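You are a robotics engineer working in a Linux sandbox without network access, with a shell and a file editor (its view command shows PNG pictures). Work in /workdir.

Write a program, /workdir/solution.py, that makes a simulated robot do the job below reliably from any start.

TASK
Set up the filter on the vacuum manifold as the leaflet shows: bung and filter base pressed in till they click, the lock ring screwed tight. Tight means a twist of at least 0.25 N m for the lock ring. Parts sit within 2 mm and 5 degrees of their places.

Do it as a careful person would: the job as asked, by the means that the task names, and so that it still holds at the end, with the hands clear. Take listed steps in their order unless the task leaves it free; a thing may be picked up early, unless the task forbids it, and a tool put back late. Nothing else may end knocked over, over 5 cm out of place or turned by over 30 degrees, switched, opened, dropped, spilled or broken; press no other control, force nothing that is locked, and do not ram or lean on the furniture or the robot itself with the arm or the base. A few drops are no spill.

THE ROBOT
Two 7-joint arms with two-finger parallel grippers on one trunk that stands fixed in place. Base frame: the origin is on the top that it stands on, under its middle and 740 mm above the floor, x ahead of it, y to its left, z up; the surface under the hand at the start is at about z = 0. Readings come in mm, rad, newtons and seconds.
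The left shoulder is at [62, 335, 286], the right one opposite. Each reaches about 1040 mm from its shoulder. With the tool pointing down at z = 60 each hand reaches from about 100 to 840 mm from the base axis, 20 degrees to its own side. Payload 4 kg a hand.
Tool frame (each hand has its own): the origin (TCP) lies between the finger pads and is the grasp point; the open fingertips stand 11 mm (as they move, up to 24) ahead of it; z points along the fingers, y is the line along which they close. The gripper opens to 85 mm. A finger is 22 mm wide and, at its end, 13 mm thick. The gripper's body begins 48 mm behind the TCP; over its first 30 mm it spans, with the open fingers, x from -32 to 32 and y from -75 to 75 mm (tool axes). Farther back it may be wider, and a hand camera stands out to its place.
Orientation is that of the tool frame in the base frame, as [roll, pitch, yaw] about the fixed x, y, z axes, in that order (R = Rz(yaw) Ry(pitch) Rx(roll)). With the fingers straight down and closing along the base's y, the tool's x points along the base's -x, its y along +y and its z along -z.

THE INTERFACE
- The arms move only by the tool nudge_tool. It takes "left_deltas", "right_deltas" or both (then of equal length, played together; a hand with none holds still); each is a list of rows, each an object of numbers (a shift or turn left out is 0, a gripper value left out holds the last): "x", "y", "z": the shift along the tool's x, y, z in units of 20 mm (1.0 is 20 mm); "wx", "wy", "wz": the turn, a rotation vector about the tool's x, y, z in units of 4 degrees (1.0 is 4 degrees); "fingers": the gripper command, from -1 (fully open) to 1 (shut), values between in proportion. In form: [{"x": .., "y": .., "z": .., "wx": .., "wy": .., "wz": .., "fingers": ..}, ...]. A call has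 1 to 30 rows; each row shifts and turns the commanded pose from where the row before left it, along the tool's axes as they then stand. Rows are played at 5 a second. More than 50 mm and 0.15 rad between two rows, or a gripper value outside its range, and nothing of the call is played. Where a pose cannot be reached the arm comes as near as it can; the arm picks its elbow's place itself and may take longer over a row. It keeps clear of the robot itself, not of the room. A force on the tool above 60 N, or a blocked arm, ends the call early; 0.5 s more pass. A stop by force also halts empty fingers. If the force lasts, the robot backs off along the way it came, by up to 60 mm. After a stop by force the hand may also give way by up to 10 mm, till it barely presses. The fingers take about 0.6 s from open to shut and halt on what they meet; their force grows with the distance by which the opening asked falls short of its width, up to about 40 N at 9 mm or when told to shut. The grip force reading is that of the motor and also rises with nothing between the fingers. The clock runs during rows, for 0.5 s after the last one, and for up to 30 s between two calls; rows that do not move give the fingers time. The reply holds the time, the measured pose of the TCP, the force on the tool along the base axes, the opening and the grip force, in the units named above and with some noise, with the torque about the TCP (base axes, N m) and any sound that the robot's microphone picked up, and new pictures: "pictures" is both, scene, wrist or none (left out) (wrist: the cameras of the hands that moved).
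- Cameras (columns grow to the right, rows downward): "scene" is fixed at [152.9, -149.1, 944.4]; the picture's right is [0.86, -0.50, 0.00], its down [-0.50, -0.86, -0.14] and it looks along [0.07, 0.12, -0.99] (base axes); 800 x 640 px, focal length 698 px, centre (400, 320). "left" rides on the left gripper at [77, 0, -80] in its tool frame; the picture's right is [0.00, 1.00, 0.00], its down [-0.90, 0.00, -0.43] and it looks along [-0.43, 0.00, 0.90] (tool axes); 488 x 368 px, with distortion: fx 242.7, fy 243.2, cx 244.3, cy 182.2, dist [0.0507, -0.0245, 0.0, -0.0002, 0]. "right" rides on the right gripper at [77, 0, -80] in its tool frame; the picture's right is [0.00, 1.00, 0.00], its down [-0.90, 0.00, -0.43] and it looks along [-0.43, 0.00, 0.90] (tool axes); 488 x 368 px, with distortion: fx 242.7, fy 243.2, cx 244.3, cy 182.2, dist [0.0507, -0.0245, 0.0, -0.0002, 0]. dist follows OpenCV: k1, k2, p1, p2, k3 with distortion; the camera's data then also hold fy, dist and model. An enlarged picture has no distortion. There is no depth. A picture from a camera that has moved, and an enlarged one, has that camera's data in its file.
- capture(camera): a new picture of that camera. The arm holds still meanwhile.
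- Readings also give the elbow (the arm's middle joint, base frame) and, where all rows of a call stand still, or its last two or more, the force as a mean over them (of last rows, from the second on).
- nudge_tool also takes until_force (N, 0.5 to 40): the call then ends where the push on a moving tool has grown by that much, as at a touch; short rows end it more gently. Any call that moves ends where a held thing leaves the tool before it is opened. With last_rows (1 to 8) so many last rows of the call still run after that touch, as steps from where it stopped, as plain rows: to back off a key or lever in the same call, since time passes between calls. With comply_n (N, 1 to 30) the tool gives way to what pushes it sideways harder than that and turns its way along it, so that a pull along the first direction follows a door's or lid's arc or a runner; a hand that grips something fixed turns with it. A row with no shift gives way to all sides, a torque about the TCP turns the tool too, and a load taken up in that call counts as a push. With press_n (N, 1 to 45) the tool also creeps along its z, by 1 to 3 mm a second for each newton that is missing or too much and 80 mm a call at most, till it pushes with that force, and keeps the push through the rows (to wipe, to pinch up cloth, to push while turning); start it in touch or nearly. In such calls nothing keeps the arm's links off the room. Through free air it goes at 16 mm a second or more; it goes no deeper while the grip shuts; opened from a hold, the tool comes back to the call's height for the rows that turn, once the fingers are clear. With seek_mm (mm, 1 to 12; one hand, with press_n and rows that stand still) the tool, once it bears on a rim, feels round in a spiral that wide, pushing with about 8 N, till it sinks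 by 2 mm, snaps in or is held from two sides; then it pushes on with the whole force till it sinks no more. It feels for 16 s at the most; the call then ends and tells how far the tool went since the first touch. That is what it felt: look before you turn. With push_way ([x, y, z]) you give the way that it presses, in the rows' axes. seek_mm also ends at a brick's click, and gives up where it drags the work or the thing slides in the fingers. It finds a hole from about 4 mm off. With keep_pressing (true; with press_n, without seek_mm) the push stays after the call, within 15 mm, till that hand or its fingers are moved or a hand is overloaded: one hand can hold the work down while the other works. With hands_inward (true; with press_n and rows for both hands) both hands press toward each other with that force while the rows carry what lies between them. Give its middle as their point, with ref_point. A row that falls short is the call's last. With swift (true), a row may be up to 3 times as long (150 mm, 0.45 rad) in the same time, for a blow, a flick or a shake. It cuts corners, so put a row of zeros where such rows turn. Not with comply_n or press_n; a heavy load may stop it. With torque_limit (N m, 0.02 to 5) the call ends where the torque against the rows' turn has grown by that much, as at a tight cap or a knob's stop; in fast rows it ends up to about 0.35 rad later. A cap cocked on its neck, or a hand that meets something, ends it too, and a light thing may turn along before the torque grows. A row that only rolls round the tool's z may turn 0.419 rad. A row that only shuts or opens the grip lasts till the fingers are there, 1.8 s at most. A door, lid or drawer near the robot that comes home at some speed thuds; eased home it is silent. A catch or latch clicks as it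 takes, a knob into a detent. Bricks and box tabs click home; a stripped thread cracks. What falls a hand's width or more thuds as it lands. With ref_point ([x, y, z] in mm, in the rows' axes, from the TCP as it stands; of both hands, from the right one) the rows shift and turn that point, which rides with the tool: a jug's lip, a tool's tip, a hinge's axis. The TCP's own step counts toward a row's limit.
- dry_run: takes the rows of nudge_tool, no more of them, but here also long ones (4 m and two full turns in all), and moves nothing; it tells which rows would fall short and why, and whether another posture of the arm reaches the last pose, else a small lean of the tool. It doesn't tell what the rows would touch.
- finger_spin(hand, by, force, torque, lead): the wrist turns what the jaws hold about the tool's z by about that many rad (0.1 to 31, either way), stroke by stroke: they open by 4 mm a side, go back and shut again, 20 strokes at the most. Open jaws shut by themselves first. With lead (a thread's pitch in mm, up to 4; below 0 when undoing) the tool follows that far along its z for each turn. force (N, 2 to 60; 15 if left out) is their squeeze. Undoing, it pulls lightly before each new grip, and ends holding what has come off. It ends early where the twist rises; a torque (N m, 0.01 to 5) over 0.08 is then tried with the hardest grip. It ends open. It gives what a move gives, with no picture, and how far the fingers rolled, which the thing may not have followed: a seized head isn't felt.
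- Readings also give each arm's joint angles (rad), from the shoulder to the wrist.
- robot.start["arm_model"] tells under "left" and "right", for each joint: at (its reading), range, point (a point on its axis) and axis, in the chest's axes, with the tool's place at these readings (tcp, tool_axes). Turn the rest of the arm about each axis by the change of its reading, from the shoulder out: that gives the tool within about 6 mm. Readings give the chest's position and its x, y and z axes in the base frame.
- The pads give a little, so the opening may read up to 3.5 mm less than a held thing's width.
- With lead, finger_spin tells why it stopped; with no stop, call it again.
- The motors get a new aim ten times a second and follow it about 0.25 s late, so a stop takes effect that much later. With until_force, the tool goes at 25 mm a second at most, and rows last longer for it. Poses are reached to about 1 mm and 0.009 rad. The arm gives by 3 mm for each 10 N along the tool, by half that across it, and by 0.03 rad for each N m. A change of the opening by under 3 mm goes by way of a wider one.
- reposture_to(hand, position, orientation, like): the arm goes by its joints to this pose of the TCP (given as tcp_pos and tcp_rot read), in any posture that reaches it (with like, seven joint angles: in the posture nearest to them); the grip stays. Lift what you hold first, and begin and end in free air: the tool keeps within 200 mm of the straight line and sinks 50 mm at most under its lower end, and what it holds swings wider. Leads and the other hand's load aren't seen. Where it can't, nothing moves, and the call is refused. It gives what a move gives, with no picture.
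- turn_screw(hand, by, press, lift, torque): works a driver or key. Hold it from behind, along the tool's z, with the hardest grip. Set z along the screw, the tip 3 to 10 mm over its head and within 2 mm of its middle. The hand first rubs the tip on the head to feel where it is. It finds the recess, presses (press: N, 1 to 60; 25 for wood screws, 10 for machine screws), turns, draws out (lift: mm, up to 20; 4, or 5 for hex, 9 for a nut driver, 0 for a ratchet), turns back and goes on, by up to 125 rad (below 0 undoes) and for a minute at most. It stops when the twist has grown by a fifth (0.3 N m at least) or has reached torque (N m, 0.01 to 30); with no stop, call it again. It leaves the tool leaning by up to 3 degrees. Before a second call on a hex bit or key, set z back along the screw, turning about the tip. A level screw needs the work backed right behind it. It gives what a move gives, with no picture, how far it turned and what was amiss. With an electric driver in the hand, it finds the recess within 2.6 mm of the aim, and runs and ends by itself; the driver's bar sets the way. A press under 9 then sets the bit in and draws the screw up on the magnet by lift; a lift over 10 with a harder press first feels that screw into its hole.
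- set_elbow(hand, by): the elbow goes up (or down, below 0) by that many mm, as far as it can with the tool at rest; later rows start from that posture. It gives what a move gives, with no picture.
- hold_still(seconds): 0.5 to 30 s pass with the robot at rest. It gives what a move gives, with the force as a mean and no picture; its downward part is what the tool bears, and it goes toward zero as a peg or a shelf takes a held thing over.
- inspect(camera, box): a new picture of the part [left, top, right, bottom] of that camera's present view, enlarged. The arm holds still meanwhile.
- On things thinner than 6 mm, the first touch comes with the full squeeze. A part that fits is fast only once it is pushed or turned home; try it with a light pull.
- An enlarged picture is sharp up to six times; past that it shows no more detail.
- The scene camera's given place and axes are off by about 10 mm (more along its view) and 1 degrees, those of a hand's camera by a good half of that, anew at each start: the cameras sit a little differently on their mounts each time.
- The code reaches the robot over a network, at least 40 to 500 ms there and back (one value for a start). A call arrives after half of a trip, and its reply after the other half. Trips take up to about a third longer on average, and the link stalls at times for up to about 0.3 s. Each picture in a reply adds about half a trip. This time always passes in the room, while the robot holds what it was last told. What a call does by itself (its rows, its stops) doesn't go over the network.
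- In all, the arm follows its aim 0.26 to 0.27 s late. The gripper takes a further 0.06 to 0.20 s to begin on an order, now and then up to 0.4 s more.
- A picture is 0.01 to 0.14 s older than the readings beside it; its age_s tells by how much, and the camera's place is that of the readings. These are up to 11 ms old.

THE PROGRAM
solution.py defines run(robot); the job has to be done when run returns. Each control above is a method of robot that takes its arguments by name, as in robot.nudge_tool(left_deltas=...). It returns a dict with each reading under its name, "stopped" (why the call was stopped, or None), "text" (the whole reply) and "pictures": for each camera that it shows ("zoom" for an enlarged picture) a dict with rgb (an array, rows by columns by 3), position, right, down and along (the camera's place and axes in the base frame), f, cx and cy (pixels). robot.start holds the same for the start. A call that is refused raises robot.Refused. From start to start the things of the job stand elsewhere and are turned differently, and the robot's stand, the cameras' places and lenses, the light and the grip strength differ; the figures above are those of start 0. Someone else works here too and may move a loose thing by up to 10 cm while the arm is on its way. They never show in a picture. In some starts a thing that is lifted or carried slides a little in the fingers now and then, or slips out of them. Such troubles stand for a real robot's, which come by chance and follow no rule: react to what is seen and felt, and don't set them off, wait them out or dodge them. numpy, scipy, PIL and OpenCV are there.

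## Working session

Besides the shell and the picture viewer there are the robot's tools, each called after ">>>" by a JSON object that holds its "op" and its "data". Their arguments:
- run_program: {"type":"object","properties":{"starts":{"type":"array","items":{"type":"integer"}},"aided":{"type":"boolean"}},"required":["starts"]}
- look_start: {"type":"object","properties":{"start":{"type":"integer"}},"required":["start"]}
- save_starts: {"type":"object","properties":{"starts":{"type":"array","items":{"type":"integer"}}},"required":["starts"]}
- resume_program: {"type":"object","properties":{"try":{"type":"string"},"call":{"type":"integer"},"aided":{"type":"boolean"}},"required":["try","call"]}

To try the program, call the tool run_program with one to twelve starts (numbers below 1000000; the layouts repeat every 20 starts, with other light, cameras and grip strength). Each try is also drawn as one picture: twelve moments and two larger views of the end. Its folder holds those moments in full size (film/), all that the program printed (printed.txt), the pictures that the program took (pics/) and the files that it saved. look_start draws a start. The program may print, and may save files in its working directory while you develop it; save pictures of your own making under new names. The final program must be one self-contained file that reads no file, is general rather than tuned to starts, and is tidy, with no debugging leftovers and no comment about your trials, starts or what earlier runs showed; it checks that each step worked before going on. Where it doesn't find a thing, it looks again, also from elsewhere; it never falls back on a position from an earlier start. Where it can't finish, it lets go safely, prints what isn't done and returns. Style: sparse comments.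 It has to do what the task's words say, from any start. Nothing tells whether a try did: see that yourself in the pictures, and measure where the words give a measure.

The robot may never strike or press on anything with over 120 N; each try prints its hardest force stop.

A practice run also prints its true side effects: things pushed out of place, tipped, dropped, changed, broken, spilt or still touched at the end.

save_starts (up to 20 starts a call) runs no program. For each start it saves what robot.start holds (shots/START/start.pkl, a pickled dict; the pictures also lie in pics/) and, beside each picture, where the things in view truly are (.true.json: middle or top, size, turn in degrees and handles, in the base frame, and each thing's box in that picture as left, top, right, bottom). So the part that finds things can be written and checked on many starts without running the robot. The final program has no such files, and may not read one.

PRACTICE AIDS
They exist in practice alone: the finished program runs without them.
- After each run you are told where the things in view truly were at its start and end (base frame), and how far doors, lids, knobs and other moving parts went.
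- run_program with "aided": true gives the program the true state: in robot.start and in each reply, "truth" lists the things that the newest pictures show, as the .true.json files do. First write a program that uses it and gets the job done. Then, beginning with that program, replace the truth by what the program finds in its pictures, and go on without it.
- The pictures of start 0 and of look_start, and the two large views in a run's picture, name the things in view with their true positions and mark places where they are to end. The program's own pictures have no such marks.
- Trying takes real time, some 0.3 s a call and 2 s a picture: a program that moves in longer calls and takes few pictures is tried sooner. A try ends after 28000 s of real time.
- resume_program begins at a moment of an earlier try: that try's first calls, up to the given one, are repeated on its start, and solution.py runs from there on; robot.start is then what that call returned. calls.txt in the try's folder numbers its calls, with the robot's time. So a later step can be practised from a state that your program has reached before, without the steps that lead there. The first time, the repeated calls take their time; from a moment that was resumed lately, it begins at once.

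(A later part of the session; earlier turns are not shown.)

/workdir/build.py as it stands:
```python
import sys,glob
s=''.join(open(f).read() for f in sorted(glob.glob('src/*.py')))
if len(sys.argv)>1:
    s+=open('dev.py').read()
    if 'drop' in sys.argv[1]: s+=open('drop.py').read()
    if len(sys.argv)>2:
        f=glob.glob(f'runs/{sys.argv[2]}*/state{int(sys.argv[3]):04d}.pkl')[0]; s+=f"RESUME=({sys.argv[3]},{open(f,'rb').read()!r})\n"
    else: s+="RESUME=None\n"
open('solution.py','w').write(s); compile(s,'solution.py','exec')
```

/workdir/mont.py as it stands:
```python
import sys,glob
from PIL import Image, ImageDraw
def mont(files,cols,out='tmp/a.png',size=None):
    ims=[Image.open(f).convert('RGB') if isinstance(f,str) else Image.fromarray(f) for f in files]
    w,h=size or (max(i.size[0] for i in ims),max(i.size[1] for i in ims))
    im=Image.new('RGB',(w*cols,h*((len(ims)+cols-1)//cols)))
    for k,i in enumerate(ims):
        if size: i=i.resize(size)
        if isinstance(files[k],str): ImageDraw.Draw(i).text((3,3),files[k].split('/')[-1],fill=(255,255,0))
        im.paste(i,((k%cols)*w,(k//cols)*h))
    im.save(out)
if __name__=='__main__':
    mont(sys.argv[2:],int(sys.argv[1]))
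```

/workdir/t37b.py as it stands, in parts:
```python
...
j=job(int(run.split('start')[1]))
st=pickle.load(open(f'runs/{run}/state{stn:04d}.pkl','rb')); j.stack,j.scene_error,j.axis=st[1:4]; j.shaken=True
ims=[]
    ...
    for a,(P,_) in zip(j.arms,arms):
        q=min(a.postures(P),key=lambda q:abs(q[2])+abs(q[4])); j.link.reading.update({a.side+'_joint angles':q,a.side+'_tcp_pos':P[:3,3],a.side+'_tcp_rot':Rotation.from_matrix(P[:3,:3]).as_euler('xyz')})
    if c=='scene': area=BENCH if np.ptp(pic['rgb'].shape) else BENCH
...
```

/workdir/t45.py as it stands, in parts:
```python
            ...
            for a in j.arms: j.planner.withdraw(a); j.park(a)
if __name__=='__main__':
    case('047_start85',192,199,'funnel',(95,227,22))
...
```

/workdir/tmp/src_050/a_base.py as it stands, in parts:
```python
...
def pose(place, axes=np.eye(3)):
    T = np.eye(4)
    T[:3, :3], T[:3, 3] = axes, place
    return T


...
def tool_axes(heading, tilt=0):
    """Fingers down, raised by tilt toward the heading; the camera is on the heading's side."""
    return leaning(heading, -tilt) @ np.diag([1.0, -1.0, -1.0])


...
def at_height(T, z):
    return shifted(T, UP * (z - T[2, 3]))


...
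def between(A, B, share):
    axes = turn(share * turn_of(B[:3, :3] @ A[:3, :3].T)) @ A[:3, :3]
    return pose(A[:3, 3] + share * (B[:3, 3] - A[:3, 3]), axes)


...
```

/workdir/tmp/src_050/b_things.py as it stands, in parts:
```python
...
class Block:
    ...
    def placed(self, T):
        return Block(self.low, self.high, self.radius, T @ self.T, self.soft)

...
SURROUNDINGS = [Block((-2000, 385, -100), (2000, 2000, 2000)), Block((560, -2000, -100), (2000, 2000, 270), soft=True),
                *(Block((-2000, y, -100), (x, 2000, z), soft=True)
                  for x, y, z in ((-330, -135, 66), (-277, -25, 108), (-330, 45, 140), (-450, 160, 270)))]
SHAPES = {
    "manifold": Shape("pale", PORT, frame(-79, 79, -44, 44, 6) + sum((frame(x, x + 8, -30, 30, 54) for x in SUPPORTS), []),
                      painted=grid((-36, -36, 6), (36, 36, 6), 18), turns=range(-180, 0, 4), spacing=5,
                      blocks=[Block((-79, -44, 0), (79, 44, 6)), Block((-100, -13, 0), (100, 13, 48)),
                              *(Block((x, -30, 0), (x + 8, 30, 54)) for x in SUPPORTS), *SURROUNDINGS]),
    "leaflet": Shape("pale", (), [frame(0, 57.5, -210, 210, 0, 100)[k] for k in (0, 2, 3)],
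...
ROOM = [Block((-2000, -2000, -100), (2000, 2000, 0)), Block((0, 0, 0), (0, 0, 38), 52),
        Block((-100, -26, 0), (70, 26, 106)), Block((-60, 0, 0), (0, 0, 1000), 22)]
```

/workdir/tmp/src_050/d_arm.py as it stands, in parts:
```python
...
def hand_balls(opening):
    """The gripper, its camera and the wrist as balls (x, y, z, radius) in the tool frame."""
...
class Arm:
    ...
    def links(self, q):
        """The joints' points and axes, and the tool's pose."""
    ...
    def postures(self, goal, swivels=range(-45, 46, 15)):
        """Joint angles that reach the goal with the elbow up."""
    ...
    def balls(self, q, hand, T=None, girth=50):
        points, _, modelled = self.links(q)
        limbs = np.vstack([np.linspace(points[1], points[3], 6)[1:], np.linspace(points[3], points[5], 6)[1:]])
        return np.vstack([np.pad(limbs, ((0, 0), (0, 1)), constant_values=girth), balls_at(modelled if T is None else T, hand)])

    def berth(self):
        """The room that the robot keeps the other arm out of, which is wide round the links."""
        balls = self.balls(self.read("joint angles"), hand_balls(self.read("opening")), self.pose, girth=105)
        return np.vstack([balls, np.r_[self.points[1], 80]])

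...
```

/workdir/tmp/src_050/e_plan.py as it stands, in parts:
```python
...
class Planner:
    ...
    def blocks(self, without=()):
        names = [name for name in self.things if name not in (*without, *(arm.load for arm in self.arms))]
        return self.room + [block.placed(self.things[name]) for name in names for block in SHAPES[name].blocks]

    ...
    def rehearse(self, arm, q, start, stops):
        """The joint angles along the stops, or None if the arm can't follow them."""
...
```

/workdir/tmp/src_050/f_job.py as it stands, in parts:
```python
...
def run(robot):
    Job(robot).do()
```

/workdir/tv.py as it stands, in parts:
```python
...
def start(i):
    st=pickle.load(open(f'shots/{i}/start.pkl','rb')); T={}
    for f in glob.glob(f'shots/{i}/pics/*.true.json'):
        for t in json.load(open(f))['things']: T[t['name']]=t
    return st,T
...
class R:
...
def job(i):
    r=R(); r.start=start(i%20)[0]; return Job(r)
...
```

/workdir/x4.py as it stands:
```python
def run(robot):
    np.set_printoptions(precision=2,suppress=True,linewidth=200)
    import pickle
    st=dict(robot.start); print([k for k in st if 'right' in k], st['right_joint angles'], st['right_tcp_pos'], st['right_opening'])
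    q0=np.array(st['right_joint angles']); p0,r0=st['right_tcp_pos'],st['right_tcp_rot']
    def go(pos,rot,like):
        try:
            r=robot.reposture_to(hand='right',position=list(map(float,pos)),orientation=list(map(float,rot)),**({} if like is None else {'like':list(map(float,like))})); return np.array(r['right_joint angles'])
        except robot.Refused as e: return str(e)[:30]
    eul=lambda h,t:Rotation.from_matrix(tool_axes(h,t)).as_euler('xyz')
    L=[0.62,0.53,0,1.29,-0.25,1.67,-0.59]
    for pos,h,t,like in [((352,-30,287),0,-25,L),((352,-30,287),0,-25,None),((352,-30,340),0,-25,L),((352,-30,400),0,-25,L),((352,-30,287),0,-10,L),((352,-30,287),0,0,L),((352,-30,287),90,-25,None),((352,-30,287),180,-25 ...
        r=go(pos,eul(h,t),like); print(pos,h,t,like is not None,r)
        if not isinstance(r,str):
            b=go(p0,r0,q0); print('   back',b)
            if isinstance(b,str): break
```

View /workdir/runs/050_start145/film.png

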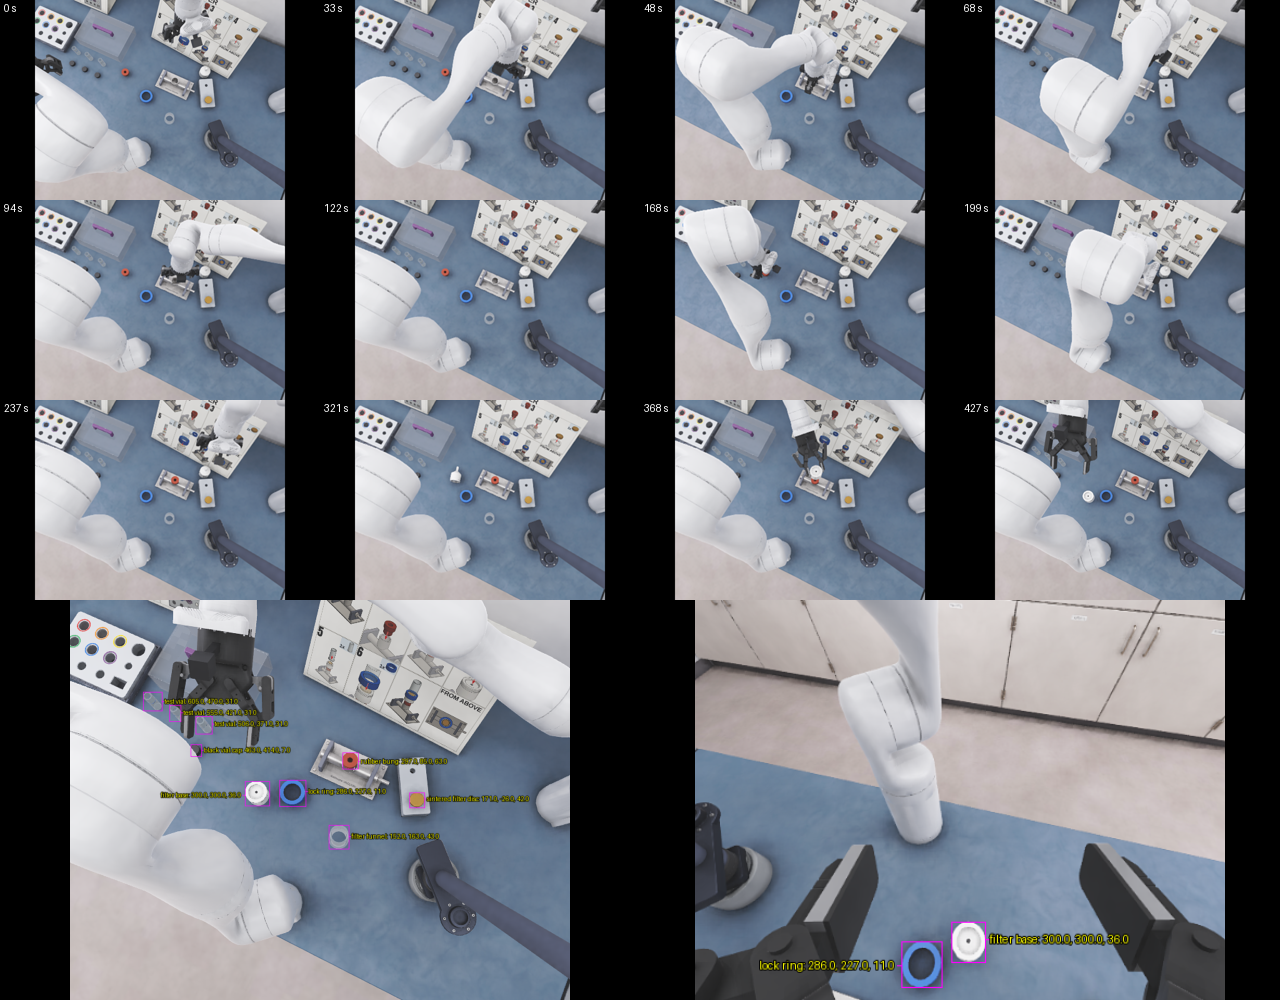

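View /workdir/runs/050_start153/film.png

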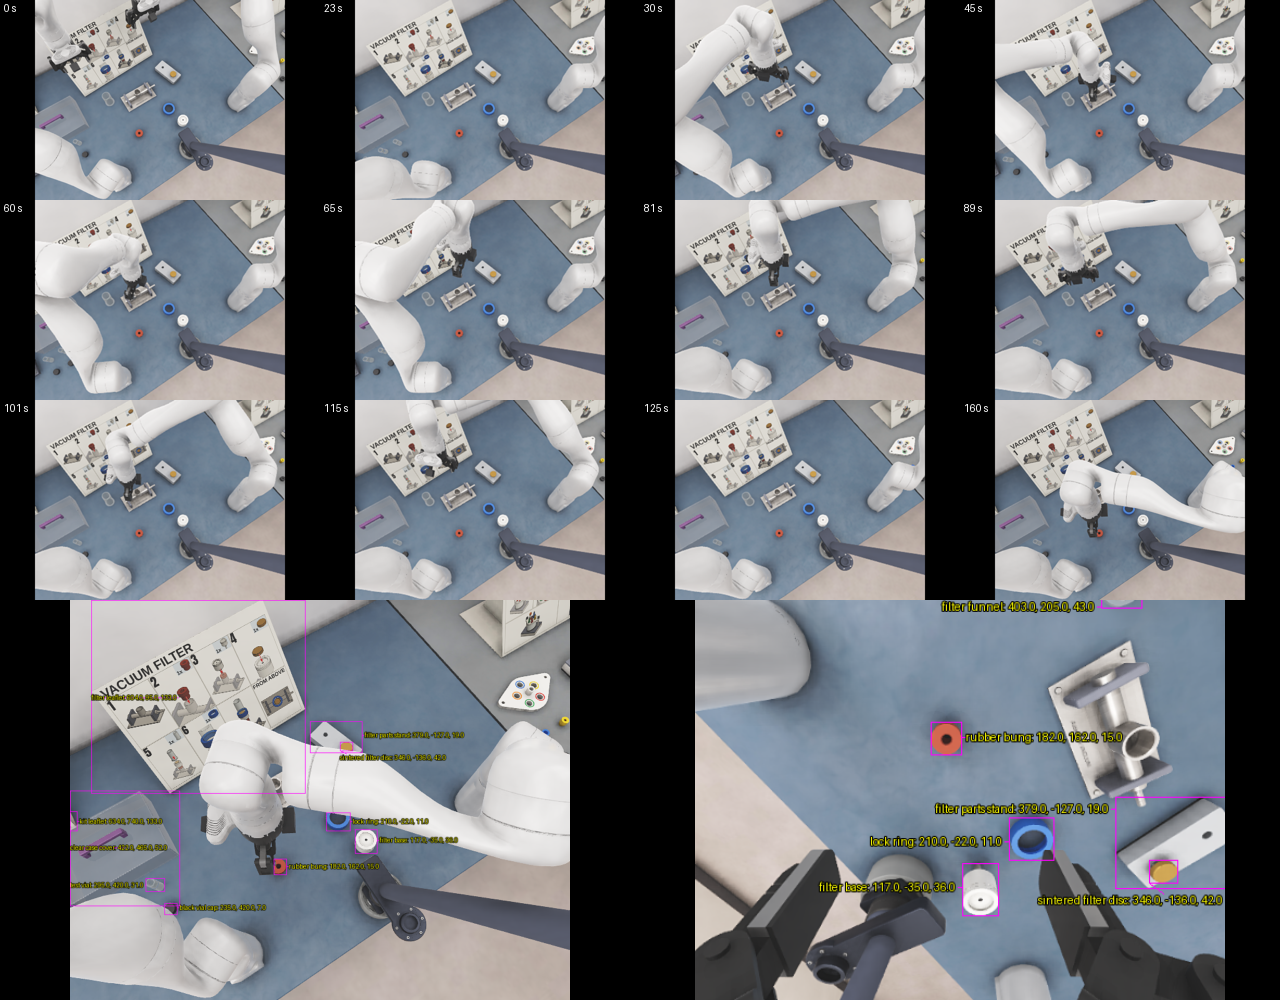

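```bash
cd /workdir && cat tv.py; cat > t47.py <<'E'
from tv import *
def load(run,stn):
    j=job(int(run.split('start')[1]))
    st=pickle.load(open(f'runs/{run}/state{stn:04d}.pkl','rb')); j.things.update(st[0]); j.stack,j.scene_error,j.axis=st[1:4]
    return j
def put(j,a,T,q):
    j.link.reading.update({a.side+'_joint angles':np.array(q),a.side+'_tcp_pos':T[:3,3],a.side+'_tcp_rot':Rotation.from_matrix(T[:3,:3]).as_euler('xyz'),a.side+'_opening':85})
def gaps(j,a,q,tag=''):
    B=a.balls(q,hand_balls(85)); out=[]
    for k,b in enumerate(j.planner.blocks()):
        g=b.gaps(B[:,:3])-B[:,3]
        if g.min()<40: out.append((k,int(g.argmin()),round(g.min())))
    O=a.other.berth(); D=cdist(B[:,:3],O[:,:3])-B[:,3:]-O[:,3]
    print(tag,q,'elbow',a.links(q)[0][3],out,'other',np.unravel_index(D.argmin(),D.shape),round(D.min()))
if __name__=='__main__':
    j=load('050_start153',34); L,R=j.arms; print(R.ranges.T, list(j.things))
    P=pose((400,540,410),tool_axes(0)); ql=j.planner.rehearse(L,np.array([0.56,0.41,-0.35,1.61,0.15,1.15,-1.6]),pose((364,11,236),tool_axes(38)),[pose((364,11,410),tool_axes(38)),P])[-1]; put(j,L,P,ql)
    S=pose((400,-540,410),tool_axes(30)); G=pose((186,157,250),tool_axes(60))
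    tr=j.planner.rehearse(R,np.array([-0.92,0.24,-0.48,1.28,0.11,1.66,0.97]),S,[at_height(between(S,G,.5),410),G])
    for q in tr[::4]: gaps(j,R,q)
    gaps(j,R,tr[-1])
    for q in R.postures(G,range(-60,61,15)): gaps(j,R,q,'P')
    print()
    j=load('050_start145',106); L,R=j.arms; print(list(j.things)); put(j,L,pose((400,540,410),tool_axes(-60)),ql)
    for q in ([1.18,1.18,-0.4,0.75,0.86,1.5,1.08],[0.37,1.41,-1.03,0.87,0.16,1.79,2.05],[0.55,1.45,-1.02,0.7,-0.01,1.36,1.73]): gaps(j,R,np.array(q))
    print(j.things['leaflet'])
E
OMP_NUM_THREADS=1 python3 t47.py
```

```text
import pickle,json,glob,time,sys
exec(''.join(open(f).read() for f in sorted(glob.glob('src/*.py'))))
from mont import mont
np.set_printoptions(precision=2,suppress=True,linewidth=200)
NM={'bung':'rubber bung','base':'filter base','disc':'sintered filter disc','funnel':'filter funnel','ring':'lock ring','stand':'filter parts stand','leaflet':'filter leaflet'}
def draw(v,rgb,items,k=1):
    im=cv2.resize(np.ascontiguousarray(rgb),None,fx=k,fy=k,interpolation=cv2.INTER_CUBIC)
    for n,T in items:
        if T is None: continue
        for u in v.project((SHAPES[n] if isinstance(n,str) else n).outline(T,v.eye)[0]): cv2.circle(im,tuple(np.rint((u+.5)*k-.5).astype(int).tolist()),1 if k>1 else 0,(255,0,255),-1)
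    return im
def loadpic(f):
    d=json.load(open(f.replace('.png','.json'))); d['rgb']=cv2.imread(f)[...,::-1]; return d
def start(i):
    st=pickle.load(open(f'shots/{i}/start.pkl','rb')); T={}
    for f in glob.glob(f'shots/{i}/pics/*.true.json'):
        for t in json.load(open(f))['things']: T[t['name']]=t
    return st,T
_TH={}
def _th(f): return cv2.resize(cv2.imread(f),(40,32),interpolation=cv2.INTER_AREA).astype(np.float32)
def saved(run,pat):
    for f in sorted(glob.glob(f'runs/{run}*/v*_{pat}.pkl')):
        d=f.rsplit('/',1)[0]; n=int(f.rsplit('/',1)[1][1:5]); cam,Ts,truth,arms=pickle.load(open(f,'rb'))
        if d not in _TH: g=glob.glob(f'{d}/pics/*_zoom.png'); _TH[d]=g,np.array([_th(x) for x in g])
        g,th=_TH[d]; k=np.abs(th-_th(f[:-3]+'jpg')).mean((1,2,3)).argmin()
        yield n,loadpic(g[k]),cam,Ts,truth,arms
class R:
    class Refused(Exception): pass
def job(i):
    r=R(); r.start=start(i%20)[0]; return Job(r)
def cast_for(run,cam,arms):
    c='scene' if cam[2,3]>800 else ('left','right')[int(np.argmin([np.linalg.norm(a[0][:3,3]-cam[:3,3]) for a in arms]))]
    if run.startswith('044'): run='039_start54'
    return c,cast_of(loadpic(f'runs/{run}/pics/000_{c}.png'))
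OLD={}; exec(''.join(open(f).read() for f in sorted(glob.glob('tmp/src_044/*.py'))),OLD)
[[-3.05 -2.2  -3.05  0.03 -3.05 -2.04 -3.05]
 [ 3.05  2.2   3.05  2.53  3.05  2.04  3.05]] ['leaflet', 'manifold', 'port', 'stand', 'bung', 'base', 'disc', 'funnel', 'ring']
 [-0.92  0.24 -0.48  1.28  0.11  1.66  0.97] elbow [ 114.1  -411.3   695.12] [] other (np.int64(0), np.int64(0)) 536
 [-0.86  0.04 -0.56  1.49  0.02  1.61  0.91] elbow [  65.17 -345.92  706.22] [] other (np.int64(0), np.int64(0)) 523
 [-0.76 -0.1  -0.67  1.6  -0.06  1.62  0.78] elbow [  20.99 -302.16  703.79] [] other (np.int64(1), np.int64(0)) 514
 [-0.66 -0.17 -0.87  1.61 -0.13  1.64  0.56] elbow [  -4.36 -289.65  699.63] [] other (np.int64(34), np.int64(2)) 427
 [-0.63 -0.04 -1.33  1.65 -0.04  1.51  0.14] elbow [  34.15 -324.11  705.81] [] other (np.int64(34), np.int64(2)) 317
 [ 0.12  0.33 -1.24  1.62  0.31  1.42 -0.48] elbow [ 190.69 -324.41  685.82] [] other (np.int64(34), np.int64(1)) 213
 [ 0.55  0.55 -1.09  1.5   0.49  1.39 -0.68] elbow [ 247.34 -225.07  647.68] [] other (np.int64(34), np.int64(1)) 108
 [ 0.79  0.71 -1.01  1.35  0.59  1.4  -0.73] elbow [ 256.33 -145.45  608.93] [] other (np.int64(34), np.int64(1)) 38
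P [ 2.    0.85  1.44  1.4  -0.84  1.59  0.41] elbow [-63.1  -34.87 559.11] [(3, 5, -69)] other (np.int64(34), np.int64(1)) 38
P [ 2.    0.85  1.44  1.4   2.3  -1.59 -2.74] elbow [-63.24 -34.74 558.9 ] [(3, 5, -68)] other (np.int64(34), np.int64(1)) 38
P [-1.21 -0.86 -1.72  1.35 -0.85  1.6   0.42] elbow [-65.72 -31.35 554.15] [(3, 5, -66)] other (np.int64(34), np.int64(1)) 38
P [-1.21 -0.86 -1.72  1.34  2.29 -1.6  -2.72] elbow [-65.84 -31.23 553.96] [(3, 5, -66)] other (np.int64(34), np.int64(1)) 38
P [ 1.94  0.71  1.18  1.4  -0.65  1.45  0.27] elbow [-31.5  -66.34 600.51] [(3, 5, -47)] other (np.int64(34), np.int64(1)) 38
P [ 1.94  0.71  1.17  1.4   2.49 -1.45 -2.88] elbow [-31.72 -66.19 600.32] [(3, 5, -47)] other (np.int64(34), np.int64(1)) 38
P [-1.27 -0.73 -1.98  1.35 -0.66  1.47  0.29] elbow [-37.87 -61.04 594.25] [(3, 5, -53)] other (np.int64(34), np.int64(1)) 38
P [-1.27 -0.73 -1.98  1.35  2.48 -1.47 -2.85] elbow [-38.07 -60.9  594.07] [(3, 5, -53)] other (np.int64(34), np.int64(1)) 38
P [ 1.81  0.6   0.85  1.39 -0.45  1.35  0.1 ] elbow [ 11.39 -94.55 630.92] [(3, 5, -8)] other (np.int64(34), np.int64(1)) 38
P [-1.4  -0.62 -2.3   1.35 -0.46  1.37  0.14] elbow [  0.95 -88.53 625.39] [(3, 5, -17)] other (np.int64(34), np.int64(1)) 38
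P [ 1.59  0.52  0.46  1.38 -0.23  1.29 -0.08] elbow [  61.72 -117.66  648.85] [(3, 5, 35)] other (np.int64(34), np.int64(1)) 38
P [-1.6  -0.54 -2.68  1.36 -0.24  1.3  -0.03] elbow [  48.57 -112.3   645.87] [(3, 5, 24)] other (np.int64(34), np.int64(1)) 38
P [ 1.32  0.5   0.    1.37 -0.    1.27 -0.27] elbow [ 116.72 -134.78  654.  ] [] other (np.int64(34), np.int64(1)) 38
P [ 1.05  0.55 -0.45  1.36  0.24  1.29 -0.46] elbow [ 173.81 -145.04  646.04] [] other (np.int64(34), np.int64(1)) 38
P [ 1.05  0.55 -0.45  1.36 -2.9  -1.29  2.68] elbow [ 173.55 -145.03  646.12] [] other (np.int64(34), np.int64(1)) 38
P [-2.14 -0.53  2.69  1.39  0.23  1.28 -0.42] elbow [ 159.9  -143.13  649.55] [] other (np.int64(34), np.int64(1)) 38
P [-2.14 -0.53  2.69  1.39 -2.91 -1.28  2.73] elbow [ 159.63 -143.11  649.61] [] other (np.int64(34), np.int64(1)) 38
P [ 0.86  0.64 -0.84  1.35  0.47  1.35 -0.64] elbow [ 228.88 -147.5   625.15] [] other (np.int64(34), np.int64(1)) 38
P [ 0.86  0.64 -0.84  1.35 -2.67 -1.35  2.5 ] elbow [ 228.62 -147.53  625.29] [] other (np.int64(34), np.int64(1)) 38
P [-2.35 -0.62  2.3   1.39  0.46  1.33 -0.61] elbow [ 217.37 -147.59  630.99] [] other (np.int64(34), np.int64(1)) 38
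P [-2.35 -0.62  2.3   1.39 -2.68 -1.33  2.53] elbow [ 217.09 -147.61  631.13] [] other (np.int64(34), np.int64(1)) 38
P [ 0.75  0.77 -1.14  1.35  0.69  1.45 -0.8 ] elbow [ 277.54 -141.94  592.96] [] other (np.int64(34), np.int64(1)) 38
P [ 0.75  0.77 -1.14  1.35 -2.45 -1.45  2.34] elbow [ 277.33 -142.01  593.15] [] other (np.int64(34), np.int64(1)) 38
P [-2.47 -0.74  1.98  1.4   0.68  1.43 -0.78] elbow [ 270.16 -143.35  599.12] [] other (np.int64(34), np.int64(1)) 38
P [-2.46 -0.74  1.98  1.4  -2.46 -1.43  2.36] elbow [ 269.92 -143.42  599.31] [] other (np.int64(34), np.int64(1)) 38
P [ 0.7   0.9  -1.4   1.34  0.88  1.58 -0.94] elbow [ 316.6  -128.92  551.89] [] other (np.int64(34), np.int64(1)) 38
P [ 0.7   0.9  -1.4   1.35 -2.26 -1.58  2.2 ] elbow [ 316.48 -129.01  552.08] [] other (np.int64(34), np.int64(1)) 38
P [-2.51 -0.89  1.72  1.4   0.87  1.57 -0.93] elbow [ 313.21 -130.53  556.43] [] other (np.int64(34), np.int64(1)) 38
P [-2.51 -0.89  1.72  1.4  -2.27 -1.56  2.21] elbow [ 313.07 -130.62  556.63] [] other (np.int64(34), np.int64(1)) 38

['leaflet', 'manifold', 'port', 'stand', 'bung', 'base', 'disc', 'funnel', 'ring']
 [ 1.18  1.18 -0.4   0.75  0.86  1.5   1.08] elbow [213.2   26.61 448.3 ] [] other (np.int64(9), np.int64(0)) 13
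 [ 0.37  1.41 -1.03  0.87  0.16  1.79  2.05] elbow [ 449.38 -188.02  358.48] [(6, 6, 28), (11, 4, 34)] other (np.int64(23), np.int64(36)) 271
 [ 0.55  1.45 -1.02  0.7  -0.01  1.36  1.73] elbow [ 419.84 -119.19  341.81] [] other (np.int64(11), np.int64(0)) 183
[[  0.65   0.76  -0.   403.23]
 [ -0.76   0.65  -0.   -26.47]
 [  0.     0.     1.     0.  ]
 [  0.     0.     0.     1.  ]]
```

```bash
cd /workdir && cat > solution.py <<'E'
def run(robot):
    print(robot.start["text"])
    print(robot.hold_still(seconds=0.5)["text"])
E
```

```text
(no output)
```

>>> {"op": "resume_program", "data": {"try": "050_start153", "call": 33}}

```text
start 153: the program ran to its end; ended at 158 s after 1 calls; force stops 0; side effects: none; picture: runs/051_start153/film.png
truly, at the start (base frame, mm): sintered filter disc middle [346.0, -136.0, 42.0], turned -74.0 degrees; filter funnel middle [403.0, 205.0, 43.0], turned 77.0 degrees; rubber bung middle [182.0, 162.0, 15.0], turned 138.0 degrees; filter base middle [117.0, -35.0, 36.0], turned 61.0 degrees; lock ring middle [210.0, -22.0, 11.0], turned -127.0 degrees; filter leaflet middle [604.0, 95.0, 133.0], turned -86.0 degrees; filter parts stand middle [379.0, -127.0, 19.0], turned -74.0 degrees; clear case cover middle [422.0, 465.0, 52.0], turned -90.0 degrees; test vial middle [295.0, 420.0, 31.0], turned -90.0 degrees; black vial cap middle [235.0, 420.0, 7.0], turned -90.0 degrees
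truly, at the end (base frame, mm): sintered filter disc middle [346.0, -136.0, 42.0], turned -74.0 degrees; filter funnel middle [403.0, 205.0, 43.0], turned 77.0 degrees; rubber bung middle [182.0, 162.0, 15.0], turned 138.0 degrees; filter base middle [117.0, -35.0, 36.0], turned 61.0 degrees; lock ring middle [210.0, -22.0, 11.0], turned -127.0 degrees; black vial cap middle [235.0, 420.0, 7.0], turned -90.0 degrees; test vial middle [295.0, 420.0, 31.0], turned -90.0 degrees; clear case cover middle [422.0, 465.0, 52.0], turned -90.0 degrees; filter parts stand middle [379.0, -127.0, 19.0], turned -74.0 degrees; filter leaflet middle [604.0, 95.0, 133.0], turned -86.0 degrees; kit leaflet middle [634.0, 740.0, 133.0], turned -90.0 degrees
time: 156.0
left_tcp_pos: [396.4, 540.7, 411.2]
left_tcp_rot: [3.138, 0.0, 0.005]
left_force: [-1.4, -0.3, 0.2]
left_mean force: [0.0, 0.0, -0.22]
left_moment: [-0.01, 0.0, -0.02]
left_opening: 85.1
left_grasp_force: 0.1
left_joint angles: [-0.422, 0.199, 0.187, 1.304, -0.04, 1.646, 0.597]
left_elbow: [134.8, 369.4, 698.0]
right_tcp_pos: [183.9, 155.9, 247.5]
right_tcp_rot: [3.138, 0.002, 1.052]
right_force: [-0.3, -0.1, -0.7]
right_mean force: [0.11, 0.55, -0.09]
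right_moment: [0.0, 0.0, -0.01]
right_opening: 85.4
right_grasp_force: 0.0
right_joint angles: [-1.281, -0.714, -2.033, 1.358, -0.628, 1.445, 0.271]
right_elbow: [-30.4, -65.3, 599.0]
right joints allow a turn about the tool's z of: [0.524, -3.142]
chest position: [0.0, -0.0, 285.8]
chest axes: [[1.0, 0.0, 0.0], [0.0, 1.0, 0.0], [0.0, 0.0, 1.0]]
time: 157.4
left_tcp_pos: [396.4, 540.7, 411.2]
left_tcp_rot: [3.138, 0.0, 0.005]
left_force: [-0.4, -0.4, 0.4]
left_mean force: [-0.25, -0.13, -0.12]
left_moment: [-0.04, -0.01, -0.02]
left_opening: 85.1
left_grasp_force: 0.0
left_joint angles: [-0.422, 0.199, 0.187, 1.304, -0.04, 1.646, 0.597]
left_elbow: [134.8, 369.4, 698.0]
right_tcp_pos: [184.0, 155.7, 247.6]
right_tcp_rot: [3.138, 0.002, 1.051]
right_force: [0.1, 0.7, 0.2]
right_mean force: [0.02, 0.09, 0.11]
right_moment: [-0.01, 0.01, 0.02]
right_opening: 85.4
right_grasp_force: 0.1
right_joint angles: [-1.281, -0.714, -2.033, 1.358, -0.628, 1.445, 0.271]
right_elbow: [-30.4, -65.3, 599.0]
chest position: [0.0, -0.0, 285.8]
chest axes: [[1.0, 0.0, 0.0], [0.0, 1.0, 0.0], [0.0, 0.0, 1.0]]
```

```bash
cd /workdir && python3 build.py dev && cat > t48.py <<'E'
from t47 import *
import re,os
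rows=[]
for d in sorted(glob.glob('runs/04[5-9]_*')+glob.glob('runs/050_*')):
    sts=sorted(glob.glob(d+'/state*.pkl'))
    if len(sts)<3: continue
    run=d.split('/')[1]; j=load(run,int(sts[2][-8:-4]))
    if j.axis is None: continue
    wall=SURROUNDINGS[0].placed(j.things['manifold']); leaf=SHAPES['leaflet'].blocks[0].placed(j.things['leaflet'])
    step=''
    for l in open(d+'/log.txt'):
        m=re.match(r'\[(\d+) .*?\] (take|put_on|put_down|tighten|click_bung|find_port)',l)
        if m: step=m.group(2)
        m=re.match(r'\[(\d+) .*plan (left|right).*from q \[(.*?)\]',l)
        if m:
            a=j.arms[m.group(2)=='right']; q=np.array(m.group(3).split(),float); B=a.balls(q,np.zeros((0,4)))
            rows.append((run,int(m.group(1)),step,a.side,q[3],B[4,2],(wall.gaps(B[:,:3])-50).min(),(leaf.gaps(B[:,:3])-50).min(),(ROOM[3].gaps(B[:,:3])-50).min(),q[1]))
def show(k,n=14):
    for r in sorted(rows,key=lambda r:r[k])[:n]: print(*r[:4],'q4 %.2f z %.0f wall %.0f leaf %.0f pole %.0f q2 %.2f'%r[4:])
    print()
print(len(rows))
for k in (4,5,6,7,8,9): show(k)
E
OMP_NUM_THREADS=1 python3 t48.py; cat t23.py; cat t13.py
```

```text
4394
047_start85 102 put_down right q4 0.33 z 318 wall 104 leaf 40 pole 243 q2 1.50
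050_start145 82 put_down right q4 0.36 z 311 wall 104 leaf 30 pole 249 q2 1.52
045_start85 90 take right q4 0.37 z 501 wall 223 leaf 190 pole 171 q2 1.04
046_start101 239 put_down left q4 0.38 z 432 wall 303 leaf 287 pole 153 q2 1.22
045_start85 86 put_down right q4 0.39 z 326 wall 105 leaf 40 pole 245 q2 1.48
047_start85 106 take right q4 0.39 z 504 wall 222 leaf 190 pole 171 q2 1.03
050_start145 86 take right q4 0.47 z 506 wall 211 leaf 175 pole 186 q2 1.03
046_start103 166 take left q4 0.59 z 541 wall 331 leaf 378 pole 134 q2 0.92
046_start103 185 take right q4 0.63 z 486 wall 280 leaf 253 pole 133 q2 1.07
046_start101 162 take left q4 0.64 z 546 wall 368 leaf 406 pole 145 q2 0.91
049_start120 144 take left q4 0.65 z 546 wall 385 leaf 441 pole 140 q2 0.91
049_start125 59 take right q4 0.66 z 551 wall 224 leaf 196 pole 147 q2 0.89
050_start140 73 take left q4 0.67 z 546 wall 388 leaf 448 pole 148 q2 0.91
050_start145 113 put_down right q4 0.70 z 342 wall 104 leaf 55 pole 249 q2 1.45

050_start145 82 put_down right q4 0.36 z 311 wall 104 leaf 30 pole 249 q2 1.52
047_start85 102 put_down right q4 0.33 z 318 wall 104 leaf 40 pole 243 q2 1.50
045_start85 86 put_down right q4 0.39 z 326 wall 105 leaf 40 pole 245 q2 1.48
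050_start145 113 put_down right q4 0.70 z 342 wall 104 leaf 55 pole 249 q2 1.45
050_start145 107 put_down right q4 0.87 z 358 wall 34 leaf 28 pole 264 q2 1.41
047_start78 416 tighten right q4 1.78 z 371 wall 173 leaf 88 pole 322 q2 1.38
045_start74 396 tighten right q4 1.77 z 387 wall 170 leaf 124 pole 321 q2 1.34
045_start64 394 tighten right q4 1.92 z 391 wall 176 leaf 127 pole 314 q2 1.33
045_start85 132 put_on right q4 0.80 z 399 wall 63 leaf 68 pole 259 q2 1.31
050_start140 396 tighten right q4 1.79 z 399 wall 172 leaf 147 pole 330 q2 1.31
050_start147 401 tighten right q4 1.78 z 399 wall 169 leaf 94 pole 319 q2 1.31
045_start60 403 tighten right q4 1.90 z 407 wall 203 leaf 158 pole 332 q2 1.29
046_start102 266 put_down left q4 1.57 z 420 wall 227 leaf 154 pole 279 q2 1.26
047_start85 142 put_on right q4 0.85 z 423 wall 65 leaf 82 pole 259 q2 1.25

046_start106 339 take right q4 1.25 z 652 wall 20 leaf 352 pole 291 q2 0.52
046_start106 294 take right q4 1.25 z 655 wall 21 leaf 355 pole 286 q2 0.50
046_start106 284 take right q4 1.25 z 645 wall 23 leaf 283 pole 247 q2 0.54
046_start106 279 take left q4 0.82 z 579 wall 24 leaf 284 pole 265 q2 0.81
045_start85 410 tighten right q4 2.08 z 633 wall 24 leaf 68 pole 285 q2 0.61
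046_start106 329 take right q4 1.22 z 644 wall 24 leaf 287 pole 282 q2 0.56
046_start106 324 take left q4 0.84 z 582 wall 25 leaf 280 pole 265 q2 0.80
046_start106 301 take left q4 1.23 z 653 wall 28 leaf 357 pole 287 q2 0.51
046_start106 332 take left q4 1.27 z 642 wall 28 leaf 287 pole 240 q2 0.55
046_start106 354 take left q4 1.22 z 628 wall 30 leaf 357 pole 305 q2 0.63
046_start106 287 take left q4 1.27 z 652 wall 30 leaf 287 pole 254 q2 0.51
049_start125 110 put_down right q4 2.29 z 523 wall 30 leaf 47 pole 261 q2 0.98
045_start85 320 tighten right q4 2.02 z 633 wall 31 leaf 71 pole 283 q2 0.61
050_start145 107 put_down right q4 0.87 z 358 wall 34 leaf 28 pole 264 q2 1.41

050_start145 107 put_down right q4 0.87 z 358 wall 34 leaf 28 pole 264 q2 1.41
050_start145 82 put_down right q4 0.36 z 311 wall 104 leaf 30 pole 249 q2 1.52
049_start123 223 put_down left q4 1.43 z 519 wall 69 leaf 36 pole 303 q2 0.99
047_start85 102 put_down right q4 0.33 z 318 wall 104 leaf 40 pole 243 q2 1.50
045_start85 86 put_down right q4 0.39 z 326 wall 105 leaf 40 pole 245 q2 1.48
049_start125 110 put_down right q4 2.29 z 523 wall 30 leaf 47 pole 261 q2 0.98
046_start109 75 put_down left q4 1.68 z 450 wall 188 leaf 48 pole 288 q2 1.18
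045_start78 672 click_bung right q4 1.57 z 502 wall 116 leaf 55 pole 294 q2 1.04
050_start145 113 put_down right q4 0.70 z 342 wall 104 leaf 55 pole 249 q2 1.45
045_start78 518 click_bung right q4 1.58 z 525 wall 117 leaf 57 pole 282 q2 0.97
046_start112 66 put_down left q4 1.50 z 514 wall 105 leaf 60 pole 237 q2 0.99
045_start61 397 tighten right q4 1.79 z 450 wall 176 leaf 65 pole 309 q2 1.18
047_start89 392 tighten right q4 1.92 z 454 wall 209 leaf 65 pole 325 q2 1.17
050_start149 452 tighten right q4 1.93 z 469 wall 213 leaf 66 pole 322 q2 1.13

046_start108 220 put_on right q4 1.77 z 584 wall 608 leaf 470 pole -28 q2 0.78
046_start101 261 take right q4 1.77 z 648 wall 507 leaf 482 pole 15 q2 -0.52
046_start106 224 take right q4 1.58 z 668 wall 447 leaf 439 pole 15 q2 0.44
046_start111 3440 put_down left q4 1.60 z 607 wall 334 leaf 364 pole 16 q2 -0.69
050_start143 111 put_on right q4 1.80 z 588 wall 590 leaf 471 pole 19 q2 0.77
045_start79 182 take left q4 1.93 z 654 wall 516 leaf 521 pole 20 q2 -0.49
046_start112 525 take left q4 1.81 z 669 wall 564 leaf 591 pole 23 q2 -0.41
046_start104 276 take left q4 1.82 z 669 wall 519 leaf 517 pole 24 q2 -0.41
046_start103 553 take left q4 1.82 z 673 wall 566 leaf 532 pole 26 q2 -0.39
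046_start109 34 take right q4 1.48 z 642 wall 427 leaf 426 pole 26 q2 -0.55
046_start101 224 take left q4 1.88 z 694 wall 539 leaf 471 pole 26 q2 0.26
045_start66 146 take right q4 1.59 z 651 wall 398 leaf 431 pole 27 q2 0.53
046_start101 246 take left q4 1.87 z 694 wall 539 leaf 471 pole 27 q2 0.26
046_start109 89 put_down right q4 1.90 z 585 wall 494 leaf 451 pole 28 q2 0.79

046_start104 336 take left q4 0.83 z 526 wall 76 leaf 287 pole 166 q2 -0.95
050_start150 1  left q4 1.70 z 565 wall 225 leaf 329 pole 314 q2 -0.86
046_start107 1  left q4 1.68 z 571 wall 226 leaf 352 pole 313 q2 -0.84
046_start104 287 take right q4 2.21 z 574 wall 528 leaf 559 pole 103 q2 -0.81
046_start103 61 put_down right q4 2.27 z 581 wall 685 leaf 583 pole 70 q2 -0.78
046_start110 65 take left q4 1.28 z 589 wall 126 leaf 303 pole 296 q2 -0.78
046_start110 75 take left q4 2.24 z 590 wall 566 leaf 563 pole 291 q2 -0.77
046_start103 471 take left q4 2.22 z 593 wall 561 leaf 542 pole 290 q2 -0.76
046_start112 327 take left q4 2.24 z 593 wall 565 leaf 613 pole 288 q2 -0.76
046_start103 424 take left q4 2.23 z 596 wall 563 leaf 543 pole 288 q2 -0.75
046_start104 212 take left q4 2.24 z 596 wall 499 leaf 524 pole 289 q2 -0.75
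046_start104 393 take right q4 2.21 z 592 wall 527 leaf 561 pole 127 q2 -0.75
046_start104 160 take left q4 2.23 z 599 wall 502 leaf 525 pole 287 q2 -0.74
046_start110 263 take right q4 2.20 z 594 wall 564 leaf 586 pole 132 q2 -0.74

from fake import *
# flips: take -> put down -> take -> insert, kinematics only
def cycle(i,name,spot=None,tilt=None,head=0,floor=0):
    r,j=setup(i); t=time.time()
    for a in j.arms: j.park(a)
    for n in PARTS:
        if n==name: break
        j.things[n]=pose(j.axis+UP*PARTS[n].seat); j.stack.append(n)
    if spot is None: spot=SHAPES[name].centre(j.things[name])[:2]
    else: spot=np.array(spot,float) if len(spot)==2 else carried(j.things['manifold'],np.array(spot,float))[:2]
    j.things[name]=SHAPES[name].resting(spot,head,tilt,floor)
    j.gauge_grip=lambda arm:None; j.sink=lambda *a:0
    M=np.linalg.inv(j.things['manifold']); out=f'{i} {name} {carried(M,np.r_[spot,0])[:2].round()} t{tilt} h{head}: '
    soft=[b.placed(j.things['manifold']) for b in SURROUNDINGS]
    def gap(arm):
        B=arm.balls(arm.read('joint angles'),hand_balls(60),arm.pose); return min((b.gaps(B[:,:3])-B[:,3]).min() for b in soft)
    try:
        for _ in range(4):
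            T=j.things[name]; r.width=0
            arm,stops,c,_=j.travel(j.grips(name,T,j.arms),2*SHAPES[name].radius+14,j.touching(name)); arm.move(stops[1:]); out+=f'| {arm.side[0]} grip {desc(stops[1])} c{c:.0f} g{gap(arm):.0f} '
            held=np.linalg.inv(arm.pose)@T; arm.load,arm.width=name,0; arm.grip=pose(held[:3,3]*(1,0,1),turn([0,np.arctan2(held[0,2],held[2,2]),0])); arm.move([shifted(arm.pose,UP*55)])
            tl=tilt_of(arm.pose@arm.grip)
            if tl<45 or (tl<135 and name=='base' and points_down(holding(arm.pose,arm.grip,j.axis))):
                p=PARTS[name]; homes=[holding(arm.pose,arm.grip,j.axis+UP*(p.seat+p.drop),s) for s in HEADINGS]
                ch=j.travel([Choice(arm,[shifted(G,UP*(p.entry+45)),G]) for G in homes],touching=['port',*j.stack]); arm.move(ch.stops[1:]); out+=f'on {desc(ch.stops[1])} g{gap(arm):.0f} m{arm.margin(arm.read("joint angles")):.2f}'; break
            j.put_down(arm); T=j.things[name]; c=SHAPES[name].centre(T); tl=tilt_of(T)
            j.things[name]=SHAPES[name].resting(c[:2],heading_of(T[:3,2]),min(SHAPES[name].tilts,key=lambda x:abs(x-tl)),0)
            out+=f'down {carried(M,c)[:2].round()} t{tl:.0f} '; j.planner.withdraw(arm); j.park(arm)
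    except Failed as e:
        import traceback; out+='FAILED '+' '.join(f'{f.name}:{f.lineno}' for f in traceback.extract_tb(e.__traceback__))+str([(a.pose[:3,3].round(),desc(a.pose),a.read('joint angles')) for a in j.arms])
    print(out,f'{time.time()-t:.0f}s',flush=True)
if __name__=='__main__':
    for c in eval(sys.argv[1]): cycle(*c)
from fake import *
for i in map(int,sys.argv[1:]):
    r,j=setup(i); t=time.time(); out=f'{i} port {j.axis[:2].round()} '
    try:
        for a in j.arms: j.park(a)
        for n in PARTS: j.things[n]=pose(j.axis+UP*PARTS[n].seat); j.stack.append(n)
        h,G=j.reach_in(j.side_grips(j.arms,(72,65),90,10),64); h.fingers(47); out+=f'hold {h.side} {desc(G)} m{h.margin(h.read("joint angles")):.2f} '
        arm,=(a for a in j.arms if a is not h)
        strokes=j.side_grips([arm],(58,52),RING_HOME+RING_GRIP+3,10,np.linspace(0,STROKE,4))
        _,G=j.reach_in(strokes,72); gaps=[];ms=[]
        for k in range(10):
            arm.move([j.screwed(shifted(G,-3*UP),STROKE/9*k)]); B=arm.balls(arm.read('joint angles'),hand_balls(66),arm.pose); O=arm.other.berth(); gaps.append((cdist(B[:,:3],O[:,:3])-B[:,3:]-O[:,3]).min()); ms.append(arm.margin(arm.read('joint angles')))
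        out+=f'screw {desc(G)} gap {min(gaps):.0f} m{min(ms):.2f} '
        j.back_out(arm,72); j.park(arm); j.back_out(h,64); j.park(h)
        a,G=j.reach_in(j.side_grips(j.arms,(60,),80,back=24),46); out+=f'click {a.side} {desc(G)}'
    except Failed as e: out+='FAILED '+str(e)
    print(out,f'{time.time()-t:.0f}s',flush=True)
```

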